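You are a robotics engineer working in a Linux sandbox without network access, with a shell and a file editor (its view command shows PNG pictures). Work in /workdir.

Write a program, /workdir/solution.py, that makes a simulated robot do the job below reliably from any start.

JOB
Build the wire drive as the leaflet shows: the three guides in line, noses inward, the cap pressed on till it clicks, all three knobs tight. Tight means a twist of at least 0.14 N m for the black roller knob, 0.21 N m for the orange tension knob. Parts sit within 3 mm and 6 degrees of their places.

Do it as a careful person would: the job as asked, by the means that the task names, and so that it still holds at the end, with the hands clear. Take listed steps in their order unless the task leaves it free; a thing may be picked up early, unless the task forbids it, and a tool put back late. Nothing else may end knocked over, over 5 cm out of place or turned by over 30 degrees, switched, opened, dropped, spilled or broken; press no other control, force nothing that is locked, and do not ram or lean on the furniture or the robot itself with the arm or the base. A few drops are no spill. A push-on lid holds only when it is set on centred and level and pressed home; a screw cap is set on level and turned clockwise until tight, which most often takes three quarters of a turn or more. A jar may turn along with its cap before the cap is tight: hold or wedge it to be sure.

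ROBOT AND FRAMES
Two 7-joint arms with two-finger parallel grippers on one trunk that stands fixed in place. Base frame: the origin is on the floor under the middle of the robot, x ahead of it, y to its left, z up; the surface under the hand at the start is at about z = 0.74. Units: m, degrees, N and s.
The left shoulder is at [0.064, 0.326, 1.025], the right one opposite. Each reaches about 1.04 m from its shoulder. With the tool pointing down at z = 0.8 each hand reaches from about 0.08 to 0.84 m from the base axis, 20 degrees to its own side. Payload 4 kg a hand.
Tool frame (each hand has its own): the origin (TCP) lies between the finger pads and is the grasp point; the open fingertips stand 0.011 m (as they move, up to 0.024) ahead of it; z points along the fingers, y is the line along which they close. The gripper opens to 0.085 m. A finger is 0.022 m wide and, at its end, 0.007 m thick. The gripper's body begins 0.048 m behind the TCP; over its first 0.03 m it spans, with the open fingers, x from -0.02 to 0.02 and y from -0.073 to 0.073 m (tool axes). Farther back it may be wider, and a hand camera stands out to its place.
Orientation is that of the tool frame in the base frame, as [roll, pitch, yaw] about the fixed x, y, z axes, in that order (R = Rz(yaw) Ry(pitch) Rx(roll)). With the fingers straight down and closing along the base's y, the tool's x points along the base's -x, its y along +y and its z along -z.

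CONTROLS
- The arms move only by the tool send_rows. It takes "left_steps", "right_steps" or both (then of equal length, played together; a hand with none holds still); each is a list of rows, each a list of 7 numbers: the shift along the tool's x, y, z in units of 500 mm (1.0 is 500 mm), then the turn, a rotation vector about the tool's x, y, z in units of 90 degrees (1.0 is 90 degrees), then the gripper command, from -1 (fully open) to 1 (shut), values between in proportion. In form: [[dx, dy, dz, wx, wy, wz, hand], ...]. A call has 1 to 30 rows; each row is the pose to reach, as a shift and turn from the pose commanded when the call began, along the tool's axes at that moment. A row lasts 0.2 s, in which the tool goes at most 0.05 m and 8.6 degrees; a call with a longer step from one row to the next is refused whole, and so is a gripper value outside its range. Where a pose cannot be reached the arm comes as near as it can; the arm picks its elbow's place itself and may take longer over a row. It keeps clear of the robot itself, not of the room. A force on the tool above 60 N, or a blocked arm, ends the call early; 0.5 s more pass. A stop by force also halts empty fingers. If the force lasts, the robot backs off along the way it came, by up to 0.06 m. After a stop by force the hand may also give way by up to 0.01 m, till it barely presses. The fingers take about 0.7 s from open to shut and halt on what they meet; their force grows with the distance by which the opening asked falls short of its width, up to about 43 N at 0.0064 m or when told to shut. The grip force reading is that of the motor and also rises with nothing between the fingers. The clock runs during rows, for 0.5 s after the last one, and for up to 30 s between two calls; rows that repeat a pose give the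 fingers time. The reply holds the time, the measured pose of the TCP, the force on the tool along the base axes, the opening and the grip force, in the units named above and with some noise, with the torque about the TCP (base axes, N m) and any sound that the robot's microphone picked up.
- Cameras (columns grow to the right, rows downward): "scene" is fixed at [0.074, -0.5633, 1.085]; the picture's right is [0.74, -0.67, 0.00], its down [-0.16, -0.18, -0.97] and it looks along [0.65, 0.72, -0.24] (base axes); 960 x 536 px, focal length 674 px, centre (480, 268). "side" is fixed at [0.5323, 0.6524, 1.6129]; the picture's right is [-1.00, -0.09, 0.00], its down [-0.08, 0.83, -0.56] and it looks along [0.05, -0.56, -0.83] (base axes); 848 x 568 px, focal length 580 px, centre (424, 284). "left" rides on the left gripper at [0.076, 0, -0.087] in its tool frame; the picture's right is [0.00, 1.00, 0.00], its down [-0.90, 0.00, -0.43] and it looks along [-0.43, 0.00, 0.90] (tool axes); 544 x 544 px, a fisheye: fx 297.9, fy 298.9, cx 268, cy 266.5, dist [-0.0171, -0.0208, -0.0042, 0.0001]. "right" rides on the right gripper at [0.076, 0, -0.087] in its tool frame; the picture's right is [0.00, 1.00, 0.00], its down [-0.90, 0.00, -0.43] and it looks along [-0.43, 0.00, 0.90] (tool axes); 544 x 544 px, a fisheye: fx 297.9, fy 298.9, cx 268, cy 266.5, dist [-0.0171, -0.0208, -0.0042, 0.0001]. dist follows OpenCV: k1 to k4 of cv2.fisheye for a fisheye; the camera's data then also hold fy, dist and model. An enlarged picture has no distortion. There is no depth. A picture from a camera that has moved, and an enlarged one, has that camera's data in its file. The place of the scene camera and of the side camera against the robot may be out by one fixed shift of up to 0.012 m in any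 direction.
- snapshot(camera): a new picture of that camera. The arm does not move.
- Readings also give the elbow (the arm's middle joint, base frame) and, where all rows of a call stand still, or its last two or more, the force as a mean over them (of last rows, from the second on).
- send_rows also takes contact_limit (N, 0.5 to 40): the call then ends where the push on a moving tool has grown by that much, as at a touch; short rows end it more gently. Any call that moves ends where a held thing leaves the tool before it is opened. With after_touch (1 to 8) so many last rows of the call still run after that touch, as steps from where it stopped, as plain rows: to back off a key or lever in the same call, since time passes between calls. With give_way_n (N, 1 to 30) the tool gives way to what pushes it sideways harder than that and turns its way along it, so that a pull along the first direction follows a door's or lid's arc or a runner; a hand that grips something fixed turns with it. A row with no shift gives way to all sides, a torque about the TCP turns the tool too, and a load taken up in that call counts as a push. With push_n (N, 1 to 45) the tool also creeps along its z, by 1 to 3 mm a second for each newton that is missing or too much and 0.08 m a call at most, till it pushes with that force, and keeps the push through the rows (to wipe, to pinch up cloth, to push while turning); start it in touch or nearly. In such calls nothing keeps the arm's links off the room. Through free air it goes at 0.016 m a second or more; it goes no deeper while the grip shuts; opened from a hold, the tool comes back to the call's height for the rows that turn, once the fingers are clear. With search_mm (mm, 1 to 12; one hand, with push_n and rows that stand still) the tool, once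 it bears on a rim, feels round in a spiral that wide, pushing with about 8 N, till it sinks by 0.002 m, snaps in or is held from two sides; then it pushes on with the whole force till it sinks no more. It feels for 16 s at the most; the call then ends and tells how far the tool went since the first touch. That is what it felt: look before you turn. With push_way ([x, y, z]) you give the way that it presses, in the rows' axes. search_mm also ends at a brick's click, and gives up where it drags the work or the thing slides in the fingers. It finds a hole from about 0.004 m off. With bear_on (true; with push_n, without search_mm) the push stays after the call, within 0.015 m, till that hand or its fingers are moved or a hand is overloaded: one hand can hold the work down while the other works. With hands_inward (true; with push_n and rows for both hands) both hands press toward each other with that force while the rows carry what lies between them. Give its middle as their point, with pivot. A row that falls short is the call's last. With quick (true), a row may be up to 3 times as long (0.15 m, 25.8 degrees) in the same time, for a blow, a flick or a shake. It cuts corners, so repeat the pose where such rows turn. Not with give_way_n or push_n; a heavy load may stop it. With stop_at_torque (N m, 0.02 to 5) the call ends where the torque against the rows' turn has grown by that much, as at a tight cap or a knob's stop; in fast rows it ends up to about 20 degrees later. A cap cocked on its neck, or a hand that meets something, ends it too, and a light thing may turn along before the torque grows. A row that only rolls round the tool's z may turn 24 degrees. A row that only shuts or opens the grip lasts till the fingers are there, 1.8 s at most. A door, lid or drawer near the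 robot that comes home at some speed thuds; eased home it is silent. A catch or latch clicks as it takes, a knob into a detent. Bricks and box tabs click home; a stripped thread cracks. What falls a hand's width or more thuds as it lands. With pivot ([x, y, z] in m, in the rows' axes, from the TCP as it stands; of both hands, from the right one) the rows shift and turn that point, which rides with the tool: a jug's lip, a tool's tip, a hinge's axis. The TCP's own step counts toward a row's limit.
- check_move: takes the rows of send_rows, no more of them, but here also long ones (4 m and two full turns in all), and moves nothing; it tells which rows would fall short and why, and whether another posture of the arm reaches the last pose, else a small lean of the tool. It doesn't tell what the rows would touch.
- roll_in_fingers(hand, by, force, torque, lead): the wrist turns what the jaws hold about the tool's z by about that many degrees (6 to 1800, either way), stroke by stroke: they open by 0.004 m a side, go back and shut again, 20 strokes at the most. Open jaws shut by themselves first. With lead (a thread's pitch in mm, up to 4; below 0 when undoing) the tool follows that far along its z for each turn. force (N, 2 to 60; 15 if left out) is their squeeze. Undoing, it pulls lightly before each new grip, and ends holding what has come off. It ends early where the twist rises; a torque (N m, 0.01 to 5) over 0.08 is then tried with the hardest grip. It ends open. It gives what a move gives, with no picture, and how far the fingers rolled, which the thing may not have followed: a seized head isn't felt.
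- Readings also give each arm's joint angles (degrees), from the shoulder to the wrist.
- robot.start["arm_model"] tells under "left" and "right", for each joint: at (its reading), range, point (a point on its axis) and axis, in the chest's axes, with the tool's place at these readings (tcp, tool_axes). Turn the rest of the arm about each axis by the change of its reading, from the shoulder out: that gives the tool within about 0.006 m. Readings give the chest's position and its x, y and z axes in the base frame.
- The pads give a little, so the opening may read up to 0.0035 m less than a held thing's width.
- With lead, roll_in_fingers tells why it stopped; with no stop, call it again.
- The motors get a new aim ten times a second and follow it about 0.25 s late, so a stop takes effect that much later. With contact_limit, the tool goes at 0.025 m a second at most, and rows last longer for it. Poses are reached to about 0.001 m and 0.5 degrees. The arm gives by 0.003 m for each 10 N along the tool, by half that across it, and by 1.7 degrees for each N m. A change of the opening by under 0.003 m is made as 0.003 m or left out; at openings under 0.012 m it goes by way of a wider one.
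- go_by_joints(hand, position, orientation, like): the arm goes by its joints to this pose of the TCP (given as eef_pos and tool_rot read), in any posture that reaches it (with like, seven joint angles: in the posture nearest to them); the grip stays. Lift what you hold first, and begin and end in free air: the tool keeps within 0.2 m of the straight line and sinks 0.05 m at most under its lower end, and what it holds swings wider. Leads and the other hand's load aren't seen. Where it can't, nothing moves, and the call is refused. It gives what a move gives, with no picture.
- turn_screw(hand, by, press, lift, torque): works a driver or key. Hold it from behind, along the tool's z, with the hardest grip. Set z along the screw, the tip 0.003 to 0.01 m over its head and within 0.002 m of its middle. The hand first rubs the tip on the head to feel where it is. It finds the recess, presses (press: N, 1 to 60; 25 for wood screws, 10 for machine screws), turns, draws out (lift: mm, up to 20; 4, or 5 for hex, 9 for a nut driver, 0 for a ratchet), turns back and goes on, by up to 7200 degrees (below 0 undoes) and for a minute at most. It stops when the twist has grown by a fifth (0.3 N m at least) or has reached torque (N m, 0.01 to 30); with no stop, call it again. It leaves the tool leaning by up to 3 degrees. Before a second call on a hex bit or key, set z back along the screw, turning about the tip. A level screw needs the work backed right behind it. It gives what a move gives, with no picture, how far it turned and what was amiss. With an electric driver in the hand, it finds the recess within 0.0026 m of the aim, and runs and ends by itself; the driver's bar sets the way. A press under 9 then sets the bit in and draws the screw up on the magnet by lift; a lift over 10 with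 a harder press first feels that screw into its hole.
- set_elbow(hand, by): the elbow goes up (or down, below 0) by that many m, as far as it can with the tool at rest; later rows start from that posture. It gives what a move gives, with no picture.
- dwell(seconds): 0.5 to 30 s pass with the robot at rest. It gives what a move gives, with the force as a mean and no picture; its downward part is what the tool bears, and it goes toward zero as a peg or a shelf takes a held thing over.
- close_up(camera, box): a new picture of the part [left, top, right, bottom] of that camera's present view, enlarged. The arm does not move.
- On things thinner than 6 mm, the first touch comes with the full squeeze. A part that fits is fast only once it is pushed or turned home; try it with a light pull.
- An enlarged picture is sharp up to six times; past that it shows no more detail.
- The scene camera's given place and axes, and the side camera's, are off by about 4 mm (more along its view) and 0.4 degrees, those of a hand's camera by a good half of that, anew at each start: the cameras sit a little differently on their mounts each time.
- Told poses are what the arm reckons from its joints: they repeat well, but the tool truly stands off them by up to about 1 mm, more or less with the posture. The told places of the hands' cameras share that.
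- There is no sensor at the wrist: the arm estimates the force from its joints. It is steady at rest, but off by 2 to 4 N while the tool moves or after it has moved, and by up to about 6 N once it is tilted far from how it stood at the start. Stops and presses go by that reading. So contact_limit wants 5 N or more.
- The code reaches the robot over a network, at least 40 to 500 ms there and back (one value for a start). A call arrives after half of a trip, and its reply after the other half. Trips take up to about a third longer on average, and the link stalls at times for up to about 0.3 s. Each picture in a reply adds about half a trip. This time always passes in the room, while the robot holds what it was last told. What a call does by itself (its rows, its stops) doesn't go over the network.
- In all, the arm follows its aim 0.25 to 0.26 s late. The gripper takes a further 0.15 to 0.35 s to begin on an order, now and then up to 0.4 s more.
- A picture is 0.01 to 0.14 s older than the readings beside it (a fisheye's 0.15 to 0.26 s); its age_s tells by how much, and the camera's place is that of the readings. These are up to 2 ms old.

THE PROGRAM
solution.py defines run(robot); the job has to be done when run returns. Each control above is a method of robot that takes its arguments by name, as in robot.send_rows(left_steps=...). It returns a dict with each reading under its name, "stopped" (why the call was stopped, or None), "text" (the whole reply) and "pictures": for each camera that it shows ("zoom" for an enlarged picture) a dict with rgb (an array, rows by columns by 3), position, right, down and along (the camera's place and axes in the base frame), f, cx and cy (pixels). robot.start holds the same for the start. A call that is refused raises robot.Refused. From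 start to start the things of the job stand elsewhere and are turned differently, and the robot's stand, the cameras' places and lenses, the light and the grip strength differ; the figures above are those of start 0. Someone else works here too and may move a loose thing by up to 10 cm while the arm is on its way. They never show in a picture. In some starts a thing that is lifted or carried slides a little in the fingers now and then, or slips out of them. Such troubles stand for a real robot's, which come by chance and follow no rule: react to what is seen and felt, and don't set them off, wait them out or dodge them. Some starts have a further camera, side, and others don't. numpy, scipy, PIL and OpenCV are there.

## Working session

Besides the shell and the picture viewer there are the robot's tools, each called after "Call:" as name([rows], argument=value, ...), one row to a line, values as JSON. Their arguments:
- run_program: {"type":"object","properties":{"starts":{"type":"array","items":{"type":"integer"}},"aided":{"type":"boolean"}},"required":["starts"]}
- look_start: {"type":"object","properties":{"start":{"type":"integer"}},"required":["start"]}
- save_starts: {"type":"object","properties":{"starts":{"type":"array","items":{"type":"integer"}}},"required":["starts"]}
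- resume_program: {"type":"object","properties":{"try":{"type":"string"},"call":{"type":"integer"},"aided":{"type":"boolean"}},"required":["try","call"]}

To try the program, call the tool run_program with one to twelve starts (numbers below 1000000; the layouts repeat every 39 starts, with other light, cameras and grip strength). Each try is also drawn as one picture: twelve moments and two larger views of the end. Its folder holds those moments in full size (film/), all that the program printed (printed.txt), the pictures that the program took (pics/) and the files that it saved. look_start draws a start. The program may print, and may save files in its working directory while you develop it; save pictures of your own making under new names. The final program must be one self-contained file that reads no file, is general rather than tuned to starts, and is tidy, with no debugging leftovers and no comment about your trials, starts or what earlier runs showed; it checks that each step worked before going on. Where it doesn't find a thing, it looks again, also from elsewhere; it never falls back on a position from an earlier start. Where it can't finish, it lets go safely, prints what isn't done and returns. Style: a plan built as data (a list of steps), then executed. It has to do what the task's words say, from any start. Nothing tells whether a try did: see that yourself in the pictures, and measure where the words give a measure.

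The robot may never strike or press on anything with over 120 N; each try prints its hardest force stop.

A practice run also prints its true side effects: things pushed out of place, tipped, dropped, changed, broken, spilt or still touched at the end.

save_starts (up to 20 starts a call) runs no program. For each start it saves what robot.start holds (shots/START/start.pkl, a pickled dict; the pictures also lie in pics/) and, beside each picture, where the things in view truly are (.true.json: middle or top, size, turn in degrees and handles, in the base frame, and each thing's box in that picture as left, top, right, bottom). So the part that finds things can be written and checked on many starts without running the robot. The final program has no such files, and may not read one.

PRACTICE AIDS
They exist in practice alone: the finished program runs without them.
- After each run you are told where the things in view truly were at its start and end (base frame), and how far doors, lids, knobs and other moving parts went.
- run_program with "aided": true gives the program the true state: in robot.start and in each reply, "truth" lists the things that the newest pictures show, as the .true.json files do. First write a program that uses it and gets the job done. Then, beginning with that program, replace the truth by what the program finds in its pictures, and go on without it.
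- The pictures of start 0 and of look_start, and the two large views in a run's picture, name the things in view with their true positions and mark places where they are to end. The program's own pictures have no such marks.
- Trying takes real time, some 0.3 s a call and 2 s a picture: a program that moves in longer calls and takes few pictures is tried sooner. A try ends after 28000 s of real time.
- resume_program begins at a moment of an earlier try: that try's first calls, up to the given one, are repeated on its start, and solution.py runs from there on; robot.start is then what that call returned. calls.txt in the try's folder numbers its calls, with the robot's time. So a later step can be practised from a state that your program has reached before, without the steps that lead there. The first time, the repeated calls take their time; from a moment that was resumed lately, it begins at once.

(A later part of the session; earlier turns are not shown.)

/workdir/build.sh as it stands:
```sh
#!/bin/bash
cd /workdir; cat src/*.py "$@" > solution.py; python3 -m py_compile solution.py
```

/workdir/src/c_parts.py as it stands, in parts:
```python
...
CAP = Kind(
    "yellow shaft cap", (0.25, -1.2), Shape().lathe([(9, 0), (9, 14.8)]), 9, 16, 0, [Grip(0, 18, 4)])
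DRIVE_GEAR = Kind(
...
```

```bash
cd /workdir && cat src/h_job.py
```

```text
# ---------------------------------------------------------------- the job

HOVER = 60.0  # a carried part's foot over the plate
HIGH = 1000.0  # the TCP while the table is looked over
DETOUR = 6.0  # what it costs to put a part down and take it anew
ATTEMPTS = 8
SURVEY = [(570, 190), (800, 200), (800, 470), (550, 470), (570, -50), (760, -50), (790, -320), (550, -320)]


class Part:
    """A loose part."""

    def __init__(self, kind, pose):
        self.kind, self.pose = kind, pose


# What a hand holds: held is the tool's pose in the part's frame, first the part's pose in the tool's frame
# as the picture taken at the grip shows it.
Load = namedtuple("Load", "arm kind hold held first")


class Job:
    def __init__(self, robot):
        self.arms = [Arm(robot, side) for side in ("left", "right")]
        self.active, self.load = self.arms[0], None
        self.base, self.bench, self.parts, self.seated, self.doubts = None, Bench(), [], [], []

    # ---- what is known

    def bodies(self, but=None):
        built = [] if self.base is None else [(BASE, self.base)] + [
            (step.kind.shape, self.base @ step.seat) for step in self.seated if step is not but]
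        return built + [(part.kind.shape, part.pose) for part in self.parts if part is not but]

    def loose(self, kind):
        return [part for part in self.parts if part.kind is kind]

    def complete(self):
        return self.base is not None and all(
            len(self.loose(kind)) >= sum(step.kind is kind for step in PLAN[len(self.seated):]) for kind in KINDS)

    def clear_height(self):
        """The height of the TCP at which an empty hand passes over all."""
        return TABLE + PLATE + 40 + max([38.5] + [step.seat[2, 3] + step.kind.height for step in self.seated])

    def park(self, arm):
        roll = np.clip(arm.wrist_roll(arm.tool), -90, 90)
        arm.travel(arm.upright([330, 1.45 * arm.shoulder[1], HIGH], roll), HIGH)

    def use(self, arm):
        if arm is not self.active:
            self.park(self.active)
        self.active = arm

    # ---- finding things

    def scan(self, spot, roll=0):
        """Looks down on the table from over the spot and takes note of what has come or gone."""
        arm = min(self.arms, key=lambda arm: norm(arm.shoulder[:2] - spot) - 60 * (arm is self.active))
        self.use(arm)
        if self.load is None:
            arm.fingers(OPEN, wait=False)
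        tool = arm.upright([*spot, HIGH], roll) @ shift(x=-arm.mount[0, 3])
        arm.travel(arm.drawn_in(tool, 15), self.clear_height())
        overview = Overview(arm.snapshot())
        if self.base is None:
            found = [locate_base(overview.view, guess, [], 8, 6) for guess in overview.base_guesses()]
            self.base = max(found + [(None, 0.4)], key=lambda f: f[1])[0]
        if self.load is not None:
            return
        self.bench.note(overview, self.base)
        self.parts = [part for part in self.parts if not overview.empty_at(part.pose[:3, 3], part.kind.radius + 4)]
        tried = []
        for blob in overview.blobs(self.base):
            known = [(shape, T) for shape, T in self.bodies() if shape is not BASE]
            if clearance(blob.point[None], known) > 12 and all(norm(blob.point - p) > 12 for p in tried):
                tried.append(blob.point)
                self.identify(arm, blob)

    def identify(self, arm, blob):
        """Takes an enlarged picture of a blob and notes the part that explains it best, if any does."""
        view = arm.look(around(shift(*blob.point), 45 if blob.area > 1500 else 30, -10, 20))
        found = []
        for kind in KINDS:
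            mismatch = norm(blob.colour - kind.colour)
            if mismatch < 1.0 and blob.area > 0.6 * kind.radius ** 2:
                rise = (view.eye[2] - TABLE - 0.55 * kind.height) / (view.eye[2] - blob.point[2])
                x, y, _ = view.eye + rise * (blob.point - view.eye) - kind.shape.middle
                pose, score, count = locate(view, kind, shift(x, y, TABLE), self.bodies(), 10, 180)
                score -= 0.25 * max(0, mismatch - 0.25)
                if score > 0.42 and count * (score - 0.3) > 20:
                    found.append((count * (score - 0.3), Part(kind, pose)))
        if found:
            part = max(found, key=lambda f: f[0])[1]
            if all(norm(part.pose[:2, 3] - other.pose[:2, 3]) > 14 for other in self.parts):
                self.parts.append(part)

    def lookouts(self, near):
        """Spots to look from, with the wrist's roll: all over the table, round the base, and all over again."""
        def nearest(spots):
            return spots if near is None else sorted(spots, key=lambda spot: norm(near[:2] - spot))

        yield from ((spot, 0) for spot in nearest(SURVEY))
        if self.base is not None:
            ring = apply(self.base, [(150, 0, 0), (0, 130, 0), (-150, 0, 0), (0, -130, 0)])[:, :2]
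            yield from ((spot, roll) for roll in (0, 110) for spot in nearest(list(ring)))
        for roll in (100, -100):
            yield from ((spot, roll) for spot in nearest(list(product((420, 680), (560, 300, 40, -220, -440)))))

    def search(self, found, near=None):
        for spot, roll in self.lookouts(near):
            if found():
                break
            self.scan(spot, roll)
        return found()

    def calibrate(self, arm):
        """Finds how the camera sits on the hand, from views of the base at several rolls of the wrist."""
        self.use(arm)
        arm.fingers(OPEN, wait=False)
        sights, start = [], self.base
        rolls = np.array([-110, 0, 0, 110]) * (1 if arm.wrist_roll(arm.tool) < 0 else -1)
        for roll, rise in zip(rolls, (5, 60, 0, 5)):
            tool = arm.upright([*start[:2, 3], self.clear_height() + rise], roll) @ shift(x=-15)
            arm.travel(arm.drawn_in(tool, 15), self.clear_height())
            view = arm.look(around(start, 75, 0, 20))
            pose, score = locate_base(view, start, [], 12, 3)
            if score < 0.4:
                self.base = None
                raise Trouble("the base is not where it was")
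            sights.append((view, inv(view.camera) @ pose))
        sigma = np.array([2.5, 2.5, 2.5, 0.3, 0.3, 0.3, 5, 5, 0.5, 0.01, 0.01, 3])

        def model(x, i):
            return sights[i][0].tool @ nudged(arm.told_mount, x[:6]), nudged(start, x[6:])

        def misfit(x):
            poses = [model(x, i) for i in range(len(sights))]
            errors = [gap(inv(camera) @ base, seen) for (camera, base), (_, seen) in zip(poses, sights)]
            return np.r_[np.ravel(np.array(errors) / (0.3, 0.3, 0.5, 1, 1, 0.3)), x / sigma]

        x = least_squares(misfit, np.zeros(12)).x
        x = adjust([(view, BASE, []) for view, _ in sights], model, x, sigma, (1.5, 1, 0.7, 0.5))
        arm.mount, self.base = nudged(arm.told_mount, x[:6]), nudged(start, x[6:])

    def survey(self, _):
        """Finds the base and the parts, and calibrates the hand cameras."""
        for arm in self.arms:
            arm.straighten()
        self.park(self.arms[1])
        self.active = self.arms[0]
        for spot in SURVEY:
            self.scan(spot)
        self.search(self.complete)
        if self.base is None:
            raise Trouble("the base is not to be seen")
        for arm in sorted(self.arms, key=lambda arm: arm is not self.active):
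            self.calibrate(arm)

    def sight_base(self, arm):
        """Takes the base's pose anew from where the hand is, which cancels the arm's own errors there."""
        others = self.bodies()[1:]
        if self.load is not None:
            others.append((self.load.kind.shape, arm.tool @ inv(self.load.held)))
        pose, score = locate_base(arm.look(around(self.base, 80, 0, 20)), self.base, others, 3, 0)
        if score < 0.35:
            self.doubts.append(self.base[:3, 3])
            self.base = None
            raise Trouble("the base is not where it was")
        self.base = pose

    # ---- choosing arms and holds

    def route(self, kind, part, targets, screw=False):
        """The best arm and hold to take the part, if one is given, and to put it in one of the target poses."""
        best, obstacles = Route(np.inf), self.bodies(but=part)
        for hold, arm in product(holds(kind), self.arms):
            cost = (abs(hold.tilt) / 4 + 2 * DETOUR * (screw and hold.tilt != 0)
                    + 0.7 * kind.grips.index(hold.grip) + 0.5 * (arm is not self.active))
            take = Stance(0, None)
            if cost < best.cost and isinstance(part, Part):
                take = best_stance(arm, [part.pose @ S @ hold.tool for S in likenesses(kind)],
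                                   hold.grip.width + 14, 45, obstacles, self.bench, 12, arm.wrist_roll(arm.tool))
            if cost + take.cost < best.cost:
                put = best_stance(arm, [T @ hold.tool for T in targets], hold.grip.width + 4,
                                  min(60, TABLE + PLATE + HOVER - targets[0][2, 3]), obstacles, self.bench, 4,
                                  90 if screw else arm.wrist_roll(take.tool if cost_of(take) else arm.tool))
                if cost + take.cost + put.cost < best.cost:
                    best = Route(cost + take.cost + put.cost, arm, hold, take.tool, put.tool)
        return best

    def seats(self, step):
        return [self.base @ step.seat @ S for S in likenesses(step.kind)]

    def free_spot(self, kind):
        """A bare place on the table with room around it, in reach of both arms if there is one."""
        cells = GRID[::5, ::5][self.bench.bare[::5, ::5]]
        points = np.c_[cells, np.full(len(cells), TABLE + 5)]
        room = np.min([shape.distance(apply(inv(T), points)) - 25 * (shape is BASE) for shape, T in self.bodies()]
                      + [self.bench.distance(points) + 10], axis=0) - kind.radius
        reach = np.max([norm(cells - arm.shoulder[:2]) for arm in self.arms], axis=0)
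        merit = np.minimum(room, 20) * 4 + np.minimum(room, 50) - np.maximum(reach - 660, 0) / 2 - reach / 50
        return shift(*cells[merit.argmax()], TABLE)

    # ---- handling

    def take(self, part, route):
        """Takes a close look at the part, grips it and checks the grip."""
        arm, kind, width = route.arm, part.kind, route.hold.grip.width
        self.use(arm)
        arm.fingers(width + 14, wait=False)
        arm.travel(shift(z=42) @ route.take, self.clear_height())
        self.parts.remove(part)
        self.doubts.append(part.pose[:3, 3])
        view = arm.look(around(part.pose, kind.radius + 10, 0, kind.height))
        pose, score, _ = locate(view, kind, part.pose, self.bodies(), 8, 9)
        if score < 0.4:
            raise Trouble("it is not where it was")
        tool = pose @ inv(part.pose) @ route.take
        tool[2, 3] = route.take[2, 3]
        arm.glide(arm.line(shift(z=42) @ tool))
        if arm.move(shift(z=1) @ tool, 5, contact_limit=8):
            raise Trouble("the hand met something on its way down")
        arm.settle(tool)
        arm.fingers(0)
        view = arm.look(around(pose, kind.radius + 5, 0, kind.height))
        guess = view.tool @ inv(route.hold.tool)
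        guess = shift(*guess[:2, 3], TABLE) @ turn(z=heading(guess))
        pose, score, _ = locate(view, kind, guess, self.bodies(), 3, 9)
        if abs(arm.opening - width) > 2.5 or score < 0.35 or norm(gap(guess, pose)[:2]) > 3:
            raise Trouble("the fingers did not close on it as they should")
        first = inv(view.tool) @ refine(view, kind.shape, pose, IN_FINGERS, [])
        self.load = Load(arm, kind, route.hold, inv(pose) @ view.tool, first)

    def slid(self):
        """How far the held part has moved in the fingers since it was gripped, as the camera sees it."""
        arm, kind, hold, _, first = self.load
        if arm.opening < hold.grip.width - 3:
            raise Trouble("it has left the fingers")
        view = arm.look(around(arm.tool @ first, kind.radius + 5, 0, kind.height))
        was = view.tool @ first
        now = match(view, kind.shape, [was], [], 3, 0.5, view.camera[:3, :2].T)
        now = refine(view, kind.shape, now, IN_FINGERS, [])
        if view.agreement(kind.shape, now, [])[0] < 0.33:
            return np.inf
        points = view.edges(kind.shape, was, [])[0]
        return norm(view.project(apply(now, points)) - view.project(apply(was, points))).mean() / view.scale(was[:3, 3])

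    def carry(self, tool):
        """Lifts the held part over all, and brings it to that pose of the tool."""
        self.load.arm.travel(tool, TABLE + PLATE + HOVER + self.load.held[2, 3])

    def let_go(self, rise):
        arm, width = self.load.arm, self.load.hold.grip.width
        self.load = None
        arm.fingers(width + 5)
        arm.glide(arm.line(arm.drawn_in(shift(z=rise) @ arm.tool, 3), 10))

    def set_down(self, tool):
        """Stands the held part on the table."""
        arm, kind, _, held, _ = self.load
        self.carry(shift(z=45) @ tool)
        arm.move(shift(z=-2) @ tool, 4, contact_limit=8)
        if arm.tool[2, 3] > tool[2, 3] + 12:
            self.bench.bare &= norm(GRID - tool[:2, 3]) > 60
            raise Trouble("the free spot is taken")
        pose = arm.tool @ inv(held)
        self.parts.append(Part(kind, shift(*pose[:2, 3], TABLE) @ turn(z=heading(pose))))
        self.let_go(45)
        self.doubts.clear()

    def relay(self, part, step):
        """Moves a part to a free spot, from which it can be taken as its seat needs."""
        spot = self.free_spot(part.kind) @ turn(z=heading(self.base @ step.seat))
        for angles in ([0], range(0, 360, 15)):
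            route = self.route(part.kind, part, [spot @ turn(z=a) for a in angles])
            if route.cost < DETOUR or len(angles) > 1 and route.cost < np.inf:
                self.take(part, route)
                self.set_down(route.put)
                return

    def insert(self, step, put):
        """Brings the held part over its seat and lowers it there; a knob is started on its thread."""
        arm, kind, hold, held, _ = self.load
        seat = inv(self.base) @ put @ inv(hold.tool)
        self.carry(shift(z=HOVER - seat[2, 3]) @ put)
        self.sight_base(arm)
        if self.slid() > 0.5:
            raise Trouble("it has slid in the fingers")
        tool = self.base @ seat @ held
        arm.glide(arm.line(shift(z=step.entry + 8) @ tool))
        arm.settle(shift(z=step.entry + 2) @ tool)
        rest = {"set": 0, "press": 3, "screw": step.entry - 1}[step.action]
        arm.sounds.clear()
        arm.move(shift(z=rest - 2) @ tool, 2, contact_limit=10)
        if arm.tool[2, 3] > tool[2, 3] + rest + 2:
            arm.follow([arm.tool] * 3, push_n=10, search_mm=4, push_way=(-arm.tool[2, :3]).tolist())
            arm.move(shift(z=tool[2, 3] + rest - 2 - arm.tool[2, 3]) @ arm.tool, 2, contact_limit=10)
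        if arm.tool[2, 3] > tool[2, 3] + rest + 2 or self.slid() > 2:
            raise Trouble("it does not go on")
        if step.action == "screw":
            self.swing(arm, step, self.leeway(arm, step)[0], True)
        self.let_go(HOVER - seat[2, 3] - rest)

    def check_seat(self, arm, step):
        """Raises unless a picture shows the part in its place."""
        kind, seat = step.kind, self.base @ step.seat @ shift(z=step.entry - 1 if step.action == "screw" else 0)
        view = arm.look(around(seat, kind.radius + 10, 0, kind.height))
        pose, score, _ = locate(view, kind, seat, self.bodies(), 3, 180 if kind.folds > 2 else 8)
        error = gap(seat, pose)
        if score < 0.35 or norm(error[:2]) > 2.8 or kind.folds in (1, 2) and abs(error[5]) > 5:
            self.doubts.append(seat[:3, 3])
            raise Trouble("it is not on its seat")

    def leeway(self, arm, step):
        """How far the hand can swing about a knob's axis, clockwise (below 0) and the other way."""
        axis, limits = (self.base @ step.seat)[:3, 3], []
        points, obstacles = hand_points(step.kind.grips[0].width + 8), self.bodies(but=step)
        for way in (-1, 1):
            angle = 0
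            while abs(angle) < 170:
                tool = about(axis, angle + 5 * way) @ arm.tool
                if (arm.spare_reach(tool) < 5 or way * arm.wrist_roll(tool) > 155
                        or clearance(apply(tool, points), obstacles) < 0.5):
                    break
                angle += 5 * way
            limits.append(angle)
        return limits

    def swing(self, arm, step, angle, gripping):
        """Turns the hand about a knob's axis, following the thread while it grips."""
        axis, start = (self.base @ step.seat)[:3, 3], arm.tool
        angles = np.linspace(0, angle, 2 + abs(int(angle)) // 7)[1:]
        arm.glide([shift(z=gripping * step.pitch * a / 360) @ about(axis, a) @ start for a in angles])

    # ---- the stages of a step

    def seat(self, step):
        """Brings a part to its seat, by way of a free spot where one hold will not do well for both ends."""
        kind, screw = step.kind, step.action == "screw"

        def choose():
            routes = [(part, self.route(kind, part, self.seats(step), screw)) for part in self.loose(kind)]
            return min(routes, key=lambda r: r[1].cost)

        if not self.search(lambda: self.loose(kind), self.active.tool[:3, 3]):
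            raise Hopeless("it is not to be seen")
        part, route = choose()
        if route.cost > DETOUR and route.cost > DETOUR + self.route(kind, None, self.seats(step), screw).cost:
            self.relay(part, step)
            part, route = choose()
        if route.cost == np.inf:
            raise Trouble("no hand can bring it to its seat")
        self.take(part, route)
        self.insert(step, route.put)
        self.check_seat(route.arm, step)
        self.seated.append(step)
        self.doubts.clear()

    def reach_for(self, step, kind, opening, rise):
        """Brings a hand over a seated part; gives the route and the tool's pose at the part."""
        route = self.route(kind, step, self.seats(step), step.action == "screw")
        if route.cost == np.inf:
            raise Hopeless("no hand can get at it")
        arm, in_base = route.arm, inv(self.base) @ route.put
        self.use(arm)
        arm.fingers(opening, wait=False)
        arm.travel(shift(z=rise) @ route.put, self.clear_height())
        self.sight_base(arm)
        return route, self.base @ in_base

    def press(self, step):
        """Pushes the cap home with the shut fingers."""
        if any("snap" in sound or "click" in sound for sound in self.active.sounds):
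            return
        route, tool = self.reach_for(step, step.kind._replace(grips=[Grip(0, 0, step.kind.height)]), 0, 35)
        arm = route.arm
        arm.settle(shift(z=6) @ tool)
        arm.sounds.clear()
        pushed = arm.move(shift(z=-14) @ tool, 1, contact_limit=34)
        home = pushed and arm.tool[2, 3] < tool[2, 3]
        arm.glide(arm.line(shift(z=35) @ tool, 10))
        if not (home or any("snap" in sound or "click" in sound for sound in arm.sounds)):
            raise Trouble("it has not clicked")

    def screw(self, step):
        """Turns a knob down till it is tight."""
        width = step.kind.grips[0].width
        route, tool = self.reach_for(step, step.kind, width + 10, 28)
        arm = route.arm
        arm.settle(shift(z=28) @ tool)
        if arm.move(shift(z=step.entry / 2) @ tool, 4, contact_limit=8):
            raise Trouble("the hand met something on its way down")
        turns = 0
        while turns < 3 * step.entry / step.pitch:
            if route.hold.tilt:
                turns += self.stroke(arm, step, 170)[0] / 360
                stiff = turns > step.entry / step.pitch - 1
            else:
                stiff = arm.call("roll_in_fingers", hand=arm.side, by=1800, lead=step.pitch, torque=step.tight + 0.08)
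                turns += max(arm.reply.get("fingers rolled", 0), 180) / 360
                arm.settle(shift(z=max(0, arm.tool[2, 3] - tool[2, 3])) @ shift(*tool[:3, 3])
                           @ turn(z=hand_yaw(arm.tool)) @ DOWN, 0.5)
            if stiff and self.holds_fast(arm, step):
                arm.glide(arm.line(arm.drawn_in(shift(z=25) @ arm.tool, 3), 10))
                return
        raise Trouble("it does not get tight")

    def stroke(self, arm, step, angle, parts=1):
        """Swings the open hand back, grips the knob and turns it; gives the angle and the highest twist read."""
        ahead, back = self.leeway(arm, step)
        angle = min(angle, back - ahead)
        if angle > -ahead:
            self.swing(arm, step, angle + ahead, False)
        arm.fingers(0)
        twists = []
        for _ in range(parts):
            self.swing(arm, step, -angle / parts, True)
            twists.append(arm.read("ft_torque")[2])
        arm.fingers(step.kind.grips[0].width + 8)
        return angle, max(twists)

    def holds_fast(self, arm, step):
        """Whether the knob is down and stays as it is while the hardest grip turns on it."""
        kind, seat = step.kind, self.base @ step.seat

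        def sight():
            view = arm.look(around(seat, kind.radius + 6, 0, kind.height))
            return locate(view, kind, seat, self.bodies(but=step), 6, 180)[0]

        before = sight()
        _, twist = self.stroke(arm, step, 540 / kind.folds, 6)
        after = sight()
        followed = abs(wrap(heading(after) - heading(before), 360 / kind.folds)) > 6
        if not followed:
            print(f"{kind.name}: held a twist of {twist:.2f} N m")
        return not followed and norm(gap(seat, after)[:2]) < 3

    # ---- running the plan

    def recover(self):
        """Frees the hand, and looks where something may have moved or fallen."""
        arm = self.active
        if self.load is not None and self.load.arm.opening < self.load.hold.grip.width - 3:
            self.doubts.insert(0, self.load.arm.tool[:3, 3])
            self.load = None
        if self.load is None:
            arm.fingers(min(OPEN, max(arm.opening + 6, OPEN * (1 - arm.command) / 2)))
        arm.move(arm.drawn_in(shift(z=max(0, self.clear_height() - arm.tool[2, 3])) @ arm.tool, 3), 10)
        if self.base is None and not self.search(lambda: self.base is not None, arm.tool[:3, 3]):
            raise Hopeless("the base is not to be seen")
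        if self.load is not None:
            arm, kind, _, held, _ = self.load
            self.use(arm)
            spot = self.free_spot(kind)
            stance = best_stance(arm, [spot @ turn(z=a) @ held for a in range(0, 360, 15)], self.load.hold.grip.width + 5,
                                 45, self.bodies(), self.bench, 10, arm.wrist_roll(arm.tool))
            if stance.tool is None:
                self.bench.bare &= norm(GRID - spot[:2, 3]) > 60
                raise Trouble("there is no room to put it down")
            self.set_down(stance.tool)
        while self.doubts and not self.complete():
            self.scan(self.doubts.pop(0)[:2])
        self.doubts.clear()

    def persist(self, stage, step):
        """Tries a stage till it has worked."""
        for attempt in range(ATTEMPTS):
            try:
                if attempt:
                    self.recover()
                return stage(step)
            except Trouble as trouble:
                print(f"{step.kind.name if step else 'survey'}: {trouble}")
        raise Hopeless("it has failed too often")

    def withdraw(self):
        """Puts down what is held and takes the hands out of the way."""
        for move in (self.recover if self.load else lambda: None, lambda: self.park(self.active)):
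            try:
                move()
            except (Trouble, Hopeless) as trouble:
                print(f"withdrawing: {trouble}")


def cost_of(stance):
    return stance.tool is not None


def run(robot):
    job, done = Job(robot), 0
    try:
        job.persist(job.survey, None)
        for step in PLAN:
            job.persist(job.seat, step)
            if step.action != "set":
                job.persist(getattr(job, step.action), step)
            done += 1
    except Hopeless as reason:
        print(f"Stopped: {reason}. Not done: {', '.join(step.kind.name for step in PLAN[done:])}.")
    job.withdraw()
    if done == len(PLAN):
        print("The wire drive is built.")
```

```bash
cd /workdir && sed -i 's/"yellow shaft cap", (0.25, -1.2)/"yellow shaft cap", (0.2, -0.9)/' src/c_parts.py && sed -i 's/self.bodies(), 10, 180)/self.bodies(), 13, 180)/; s/max(found + \[(None, 0.4)\]/max(found + [(None, 0.35)]/' src/h_job.py && ./build.sh dev/dbg.py && cp -r src src_v2 && ls runs | tail -5
```

```text
012_start4
012_start5
012_start6
012_start8
012_start9
```

Call:
run_program(starts=[3,5,7,10], aided=true)

```text
start 3: the program ran to its end; ended at 1485 s after 706 calls; force stops 0; side effects: none; picture: runs/013_start3/film.png
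truly, at the start (base frame, m): wire drive base middle [0.526, 0.08, 0.798], turned -28.0 degrees; brass pinion middle [0.712, 0.167, 0.745], turned 113.0 degrees; white centre guide middle [0.708, 0.311, 0.755], turned -71.0 degrees; black drive gear middle [0.529, 0.552, 0.751], turned 27.0 degrees; grooved feed roller middle [0.626, 0.308, 0.746], turned -117.0 degrees; geared pressure roller middle [0.687, -0.011, 0.751], turned -48.0 degrees; black drive gear middle [0.561, 0.237, 0.751], turned 93.0 degrees; grooved feed roller middle [0.692, 0.433, 0.746], turned -12.0 degrees; geared pressure roller middle [0.522, -0.337, 0.751], turned 176.0 degrees; blue inlet guide middle [0.363, -0.203, 0.756], turned 98.0 degrees; brass outlet guide middle [0.544, -0.199, 0.756], turned -123.0 degrees; red pressure bridge middle [0.494, -0.115, 0.75], turned -166.0 degrees; yellow shaft cap middle [0.719, 0.101, 0.748], turned 173.0 degrees; black roller knob middle [0.478, 0.428, 0.751], turned 21.0 degrees; black roller knob middle [0.42, 0.268, 0.751], turned 28.0 degrees; orange tension knob middle [0.401, -0.075, 0.757], turned 67.0 degrees
truly, at the end (base frame, m): wire drive base middle [0.526, 0.08, 0.798], turned -28.0 degrees; brass pinion middle [0.508, 0.045, 0.823], turned 75.0 degrees; white centre guide middle [0.524, 0.078, 0.833], turned 153.0 degrees; black drive gear middle [0.541, 0.046, 0.829], turned -21.0 degrees; grooved feed roller middle [0.541, 0.046, 0.834], turned 176.0 degrees; geared pressure roller middle [0.561, 0.081, 0.829], turned -45.0 degrees; black drive gear middle [0.488, 0.074, 0.829], turned 81.0 degrees; grooved feed roller middle [0.488, 0.075, 0.834], turned -39.0 degrees; geared pressure roller middle [0.508, 0.11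, 0.829], turned -96.0 degrees; blue inlet guide middle [0.47, 0.107, 0.834], turned -28.0 degrees; brass outlet guide middle [0.579, 0.048, 0.834], turned 152.0 degrees; red pressure bridge middle [0.542, 0.11, 0.851], turned -28.0 degrees; yellow shaft cap middle [0.508, 0.046, 0.836], turned 152.0 degrees; black roller knob middle [0.489, 0.074, 0.852], turned 46.0 degrees; black roller knob middle [0.542, 0.046, 0.852], turned -161.0 degrees; orange tension knob middle [0.549, 0.123, 0.866], turned 42.0 degrees
[230] black drive gear: it has slid in the fingers
[386] black roller knob: held a twist of 0.28 N m
[445] black roller knob: held a twist of 0.25 N m
[466] geared pressure roller: the right hand was stopped in row 4 (right hand): the held thing left the tool; the commanded pose is now the measured one
[490] geared pressure roller: it has slid in the fingers
[702] orange tension knob: held a twist of 0.38 N m
[706] The wire drive is built.
real 896 cpu 57

start 5: the program ran to its end; ended at 1537 s after 815 calls; force stops 0; side effects: none; picture: runs/013_start5/film.png
truly, at the start (base frame, m): wire drive base middle [0.598, 0.136, 0.798], turned 93.0 degrees; brass pinion middle [0.548, 0.453, 0.745], turned 173.0 degrees; white centre guide middle [0.597, 0.541, 0.755], turned 143.0 degrees; black drive gear middle [0.471, 0.151, 0.751], turned 126.0 degrees; grooved feed roller middle [0.433, 0.428, 0.746], turned 13.0 degrees; geared pressure roller middle [0.376, -0.165, 0.751], turned -171.0 degrees; black drive gear middle [0.502, 0.371, 0.751], turned -88.0 degrees; grooved feed roller middle [0.606, 0.34, 0.746], turned -175.0 degrees; geared pressure roller middle [0.544, -0.027, 0.751], turned 68.0 degrees; blue inlet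 guide middle [0.442, 0.043, 0.756], turned -17.0 degrees; brass outlet guide middle [0.4, 0.158, 0.756], turned 121.0 degrees; red pressure bridge middle [0.553, -0.14, 0.75], turned -6.0 degrees; yellow shaft cap middle [0.454, 0.301, 0.748], turned 120.0 degrees; black roller knob middle [0.723, 0.337, 0.751], turned 48.0 degrees; black roller knob middle [0.707, 0.173, 0.751], turned 138.0 degrees; orange tension knob middle [0.403, -0.063, 0.757], turned -163.0 degrees
truly, at the end (base frame, m): wire drive base middle [0.598, 0.135, 0.798], turned 93.0 degrees; brass pinion middle [0.636, 0.137, 0.823], turned 144.0 degrees; white centre guide middle [0.6, 0.135, 0.833], turned 93.0 degrees; black drive gear middle [0.619, 0.166, 0.829], turned -174.0 degrees; grooved feed roller middle [0.619, 0.165, 0.834], turned -63.0 degrees; geared pressure roller middle [0.579, 0.164, 0.829], turned -149.0 degrees; black drive gear middle [0.622, 0.106, 0.829], turned -114.0 degrees; grooved feed roller middle [0.622, 0.106, 0.834], turned -162.0 degrees; geared pressure roller middle [0.582, 0.104, 0.829], turned 38.0 degrees; blue inlet guide middle [0.604, 0.073, 0.834], turned 92.0 degrees; brass outlet guide middle [0.597, 0.197, 0.834], turned -87.0 degrees; red pressure bridge middle [0.563, 0.133, 0.851], turned 93.0 degrees; yellow shaft cap middle [0.636, 0.137, 0.836], turned 103.0 degrees; black roller knob middle [0.622, 0.106, 0.852], turned 49.0 degrees; black roller knob middle [0.619, 0.166, 0.852], turned 3.0 degrees; orange tension knob middle [0.548, 0.132, 0.866], turned 168.0 degrees
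[76] survey: the base is not where it was
[435] black roller knob: held a twist of 0.83 N m
[519] black roller knob: held a twist of 0.73 N m
[553] geared pressure roller: it is not where it was
[612] blue inlet guide: it has slid in the fingers
[639] blue inlet guide: it has slid in the fingers
[663] blue inlet guide: it has slid in the fingers
[809] orange tension knob: held a twist of 0.63 N m
[815] The wire drive is built.
real 945 cpu 97

start 7: the program ran to its end; ended at 1427 s after 729 calls; force stops 0; side effects: none; picture: runs/013_start7/film.png
truly, at the start (base frame, m): wire drive base middle [0.453, -0.026, 0.798], turned -128.0 degrees; brass pinion middle [0.343, 0.426, 0.745], turned -109.0 degrees; white centre guide middle [0.374, 0.235, 0.755], turned 34.0 degrees; black drive gear middle [0.434, 0.151, 0.751], turned 98.0 degrees; grooved feed roller middle [0.657, 0.144, 0.746], turned 115.0 degrees; geared pressure roller middle [0.395, -0.402, 0.751], turned -78.0 degrees; black drive gear middle [0.418, 0.323, 0.751], turned -8.0 degrees; grooved feed roller middle [0.665, 0.033, 0.746], turned 84.0 degrees; geared pressure roller middle [0.651, -0.038, 0.751], turned -22.0 degrees; blue inlet guide middle [0.311, -0.248, 0.756], turned -178.0 degrees; brass outlet guide middle [0.425, -0.31, 0.756], turned -117.0 degrees; red pressure bridge middle [0.527, -0.375, 0.75], turned 146.0 degrees; yellow shaft cap middle [0.7, 0.24, 0.748], turned 160.0 degrees; black roller knob middle [0.536, 0.34, 0.751], turned 29.0 degrees; black roller knob middle [0.601, 0.33, 0.751], turned -158.0 degrees; orange tension knob middle [0.639, -0.244, 0.757], turned -110.0 degrees
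truly, at the end (base frame, m): wire drive base middle [0.453, -0.025, 0.798], turned -128.0 degrees; brass pinion middle [0.423, -0.002, 0.823], turned -166.0 degrees; white centre guide middle [0.451, -0.024, 0.833], turned 49.0 degrees; black drive gear middle [0.417, -0.036, 0.829], turned 79.0 degrees; grooved feed roller middle [0.454, 0.012, 0.834], turned 27.0 degrees; geared pressure roller middle [0.448, -0.06, 0.829], turned -42.0 degrees; black drive gear middle [0.454, 0.012, 0.829], turned -47.0 degrees; grooved feed roller middle [0.417, -0.036, 0.834], turned 37.0 degrees; geared pressure roller middle [0.485, -0.012, 0.829], turned -64.0 degrees; blue inlet guide middle [0.489, 0.025, 0.834], turned -128.0 degrees; brass outlet guide middle [0.413, -0.073, 0.834], turned 52.0 degrees; red pressure bridge middle [0.48, -0.046, 0.851], turned -128.0 degrees; yellow shaft cap middle [0.422, -0.002, 0.836], turned 123.0 degrees; black roller knob middle [0.417, -0.035, 0.852], turned -171.0 degrees; black roller knob middle [0.453, 0.012, 0.852], turned -37.0 degrees; orange tension knob middle [0.492, -0.055, 0.866], turned -45.0 degrees
[99] brass pinion: the left hand was stopped in row 4 (left hand): the held thing left the tool; the commanded pose is now the measured one
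[254] grooved feed roller: the left hand was stopped in row 5 (left hand): the held thing left the tool; the commanded pose is now the measured one
[367] black roller knob: held a twist of 0.39 N m
[426] black roller knob: held a twist of 0.39 N m
[445] geared pressure roller: the fingers did not close on it as they should
[465] geared pressure roller: the right hand was stopped in row 6 (right hand): the held thing left the tool; the commanded pose is now the measured one
[514] geared pressure roller: it has slid in the fingers
[564] blue inlet guide: it has slid in the fingers
[725] orange tension knob: held a twist of 0.34 N m
[729] The wire drive is built.
real 871 cpu 73

start 10: the program ran to its end; ended at 1441 s after 805 calls; force stops 0; side effects: none; picture: runs/013_start10/film.png
truly, at the start (base frame, m): wire drive base middle [0.55, 0.089, 0.798], turned 171.0 degrees; brass pinion middle [0.766, 0.174, 0.745], turned -79.0 degrees; white centre guide middle [0.614, 0.472, 0.755], turned -31.0 degrees; black drive gear middle [0.529, 0.342, 0.751], turned -22.0 degrees; grooved feed roller middle [0.54, 0.478, 0.746], turned 158.0 degrees; geared pressure roller middle [0.728, -0.158, 0.751], turned -136.0 degrees; black drive gear middle [0.641, 0.397, 0.751], turned 90.0 degrees; grooved feed roller middle [0.488, 0.233, 0.746], turned -64.0 degrees; geared pressure roller middle [0.755, -0.311, 0.751], turned 92.0 degrees; blue inlet guide middle [0.528, -0.047, 0.756], turned 94.0 degrees; brass outlet guide middle [0.534, -0.119, 0.756], turned 134.0 degrees; red pressure bridge middle [0.558, -0.26, 0.75], turned 31.0 degrees; yellow shaft cap middle [0.609, 0.233, 0.748], turned -145.0 degrees; black roller knob middle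 [0.684, 0.476, 0.751], turned 128.0 degrees; black roller knob middle [0.726, 0.343, 0.751], turned -53.0 degrees; orange tension knob middle [0.601, -0.074, 0.757], turned -114.0 degrees
truly, at the end (base frame, m): wire drive base middle [0.55, 0.089, 0.798], turned 171.0 degrees; brass pinion middle [0.556, 0.127, 0.823], turned -111.0 degrees; white centre guide middle [0.551, 0.091, 0.833], turned -6.0 degrees; black drive gear middle [0.584, 0.107, 0.829], turned -45.0 degrees; grooved feed roller middle [0.584, 0.107, 0.834], turned 153.0 degrees; geared pressure roller middle [0.518, 0.076, 0.829], turned 40.0 degrees; black drive gear middle [0.524, 0.116, 0.829], turned 55.0 degrees; grooved feed roller middle [0.525, 0.115, 0.834], turned -142.0 degrees; geared pressure roller middle [0.577, 0.067, 0.829], turned 100.0 degrees; blue inlet guide middle [0.613, 0.082, 0.834], turned 171.0 degrees; brass outlet guide middle [0.489, 0.101, 0.834], turned -8.0 degrees; red pressure bridge middle [0.547, 0.059, 0.86], turned 171.0 degrees; yellow shaft cap middle [0.556, 0.127, 0.836], turned -153.0 degrees; black roller knob middle [0.584, 0.107, 0.852], turned 166.0 degrees; black roller knob middle [0.524, 0.116, 0.852], turned 127.0 degrees; orange tension knob middle [0.601, -0.074, 0.757], turned -114.0 degrees
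[246] grooved feed roller: the left hand was stopped in row 4 (left hand): the held thing left the tool; the commanded pose is now the measured one
[367] black roller knob: held a twist of 0.27 N m
[432] black roller knob: held a twist of 0.47 N m
[478] geared pressure roller: it has slid in the fingers
[481] geared pressure roller: the right hand was stopped in row 4 (right hand): the held thing left the tool; the commanded pose is now the measured one
[587] red pressure bridge: the right hand was stopped in row 23 (right hand): the held thing left the tool; the commanded pose is now the measured one
[803] Stopped: it is not to be seen. Not done: red pressure bridge, orange tension knob.
real 832 cpu 171
```

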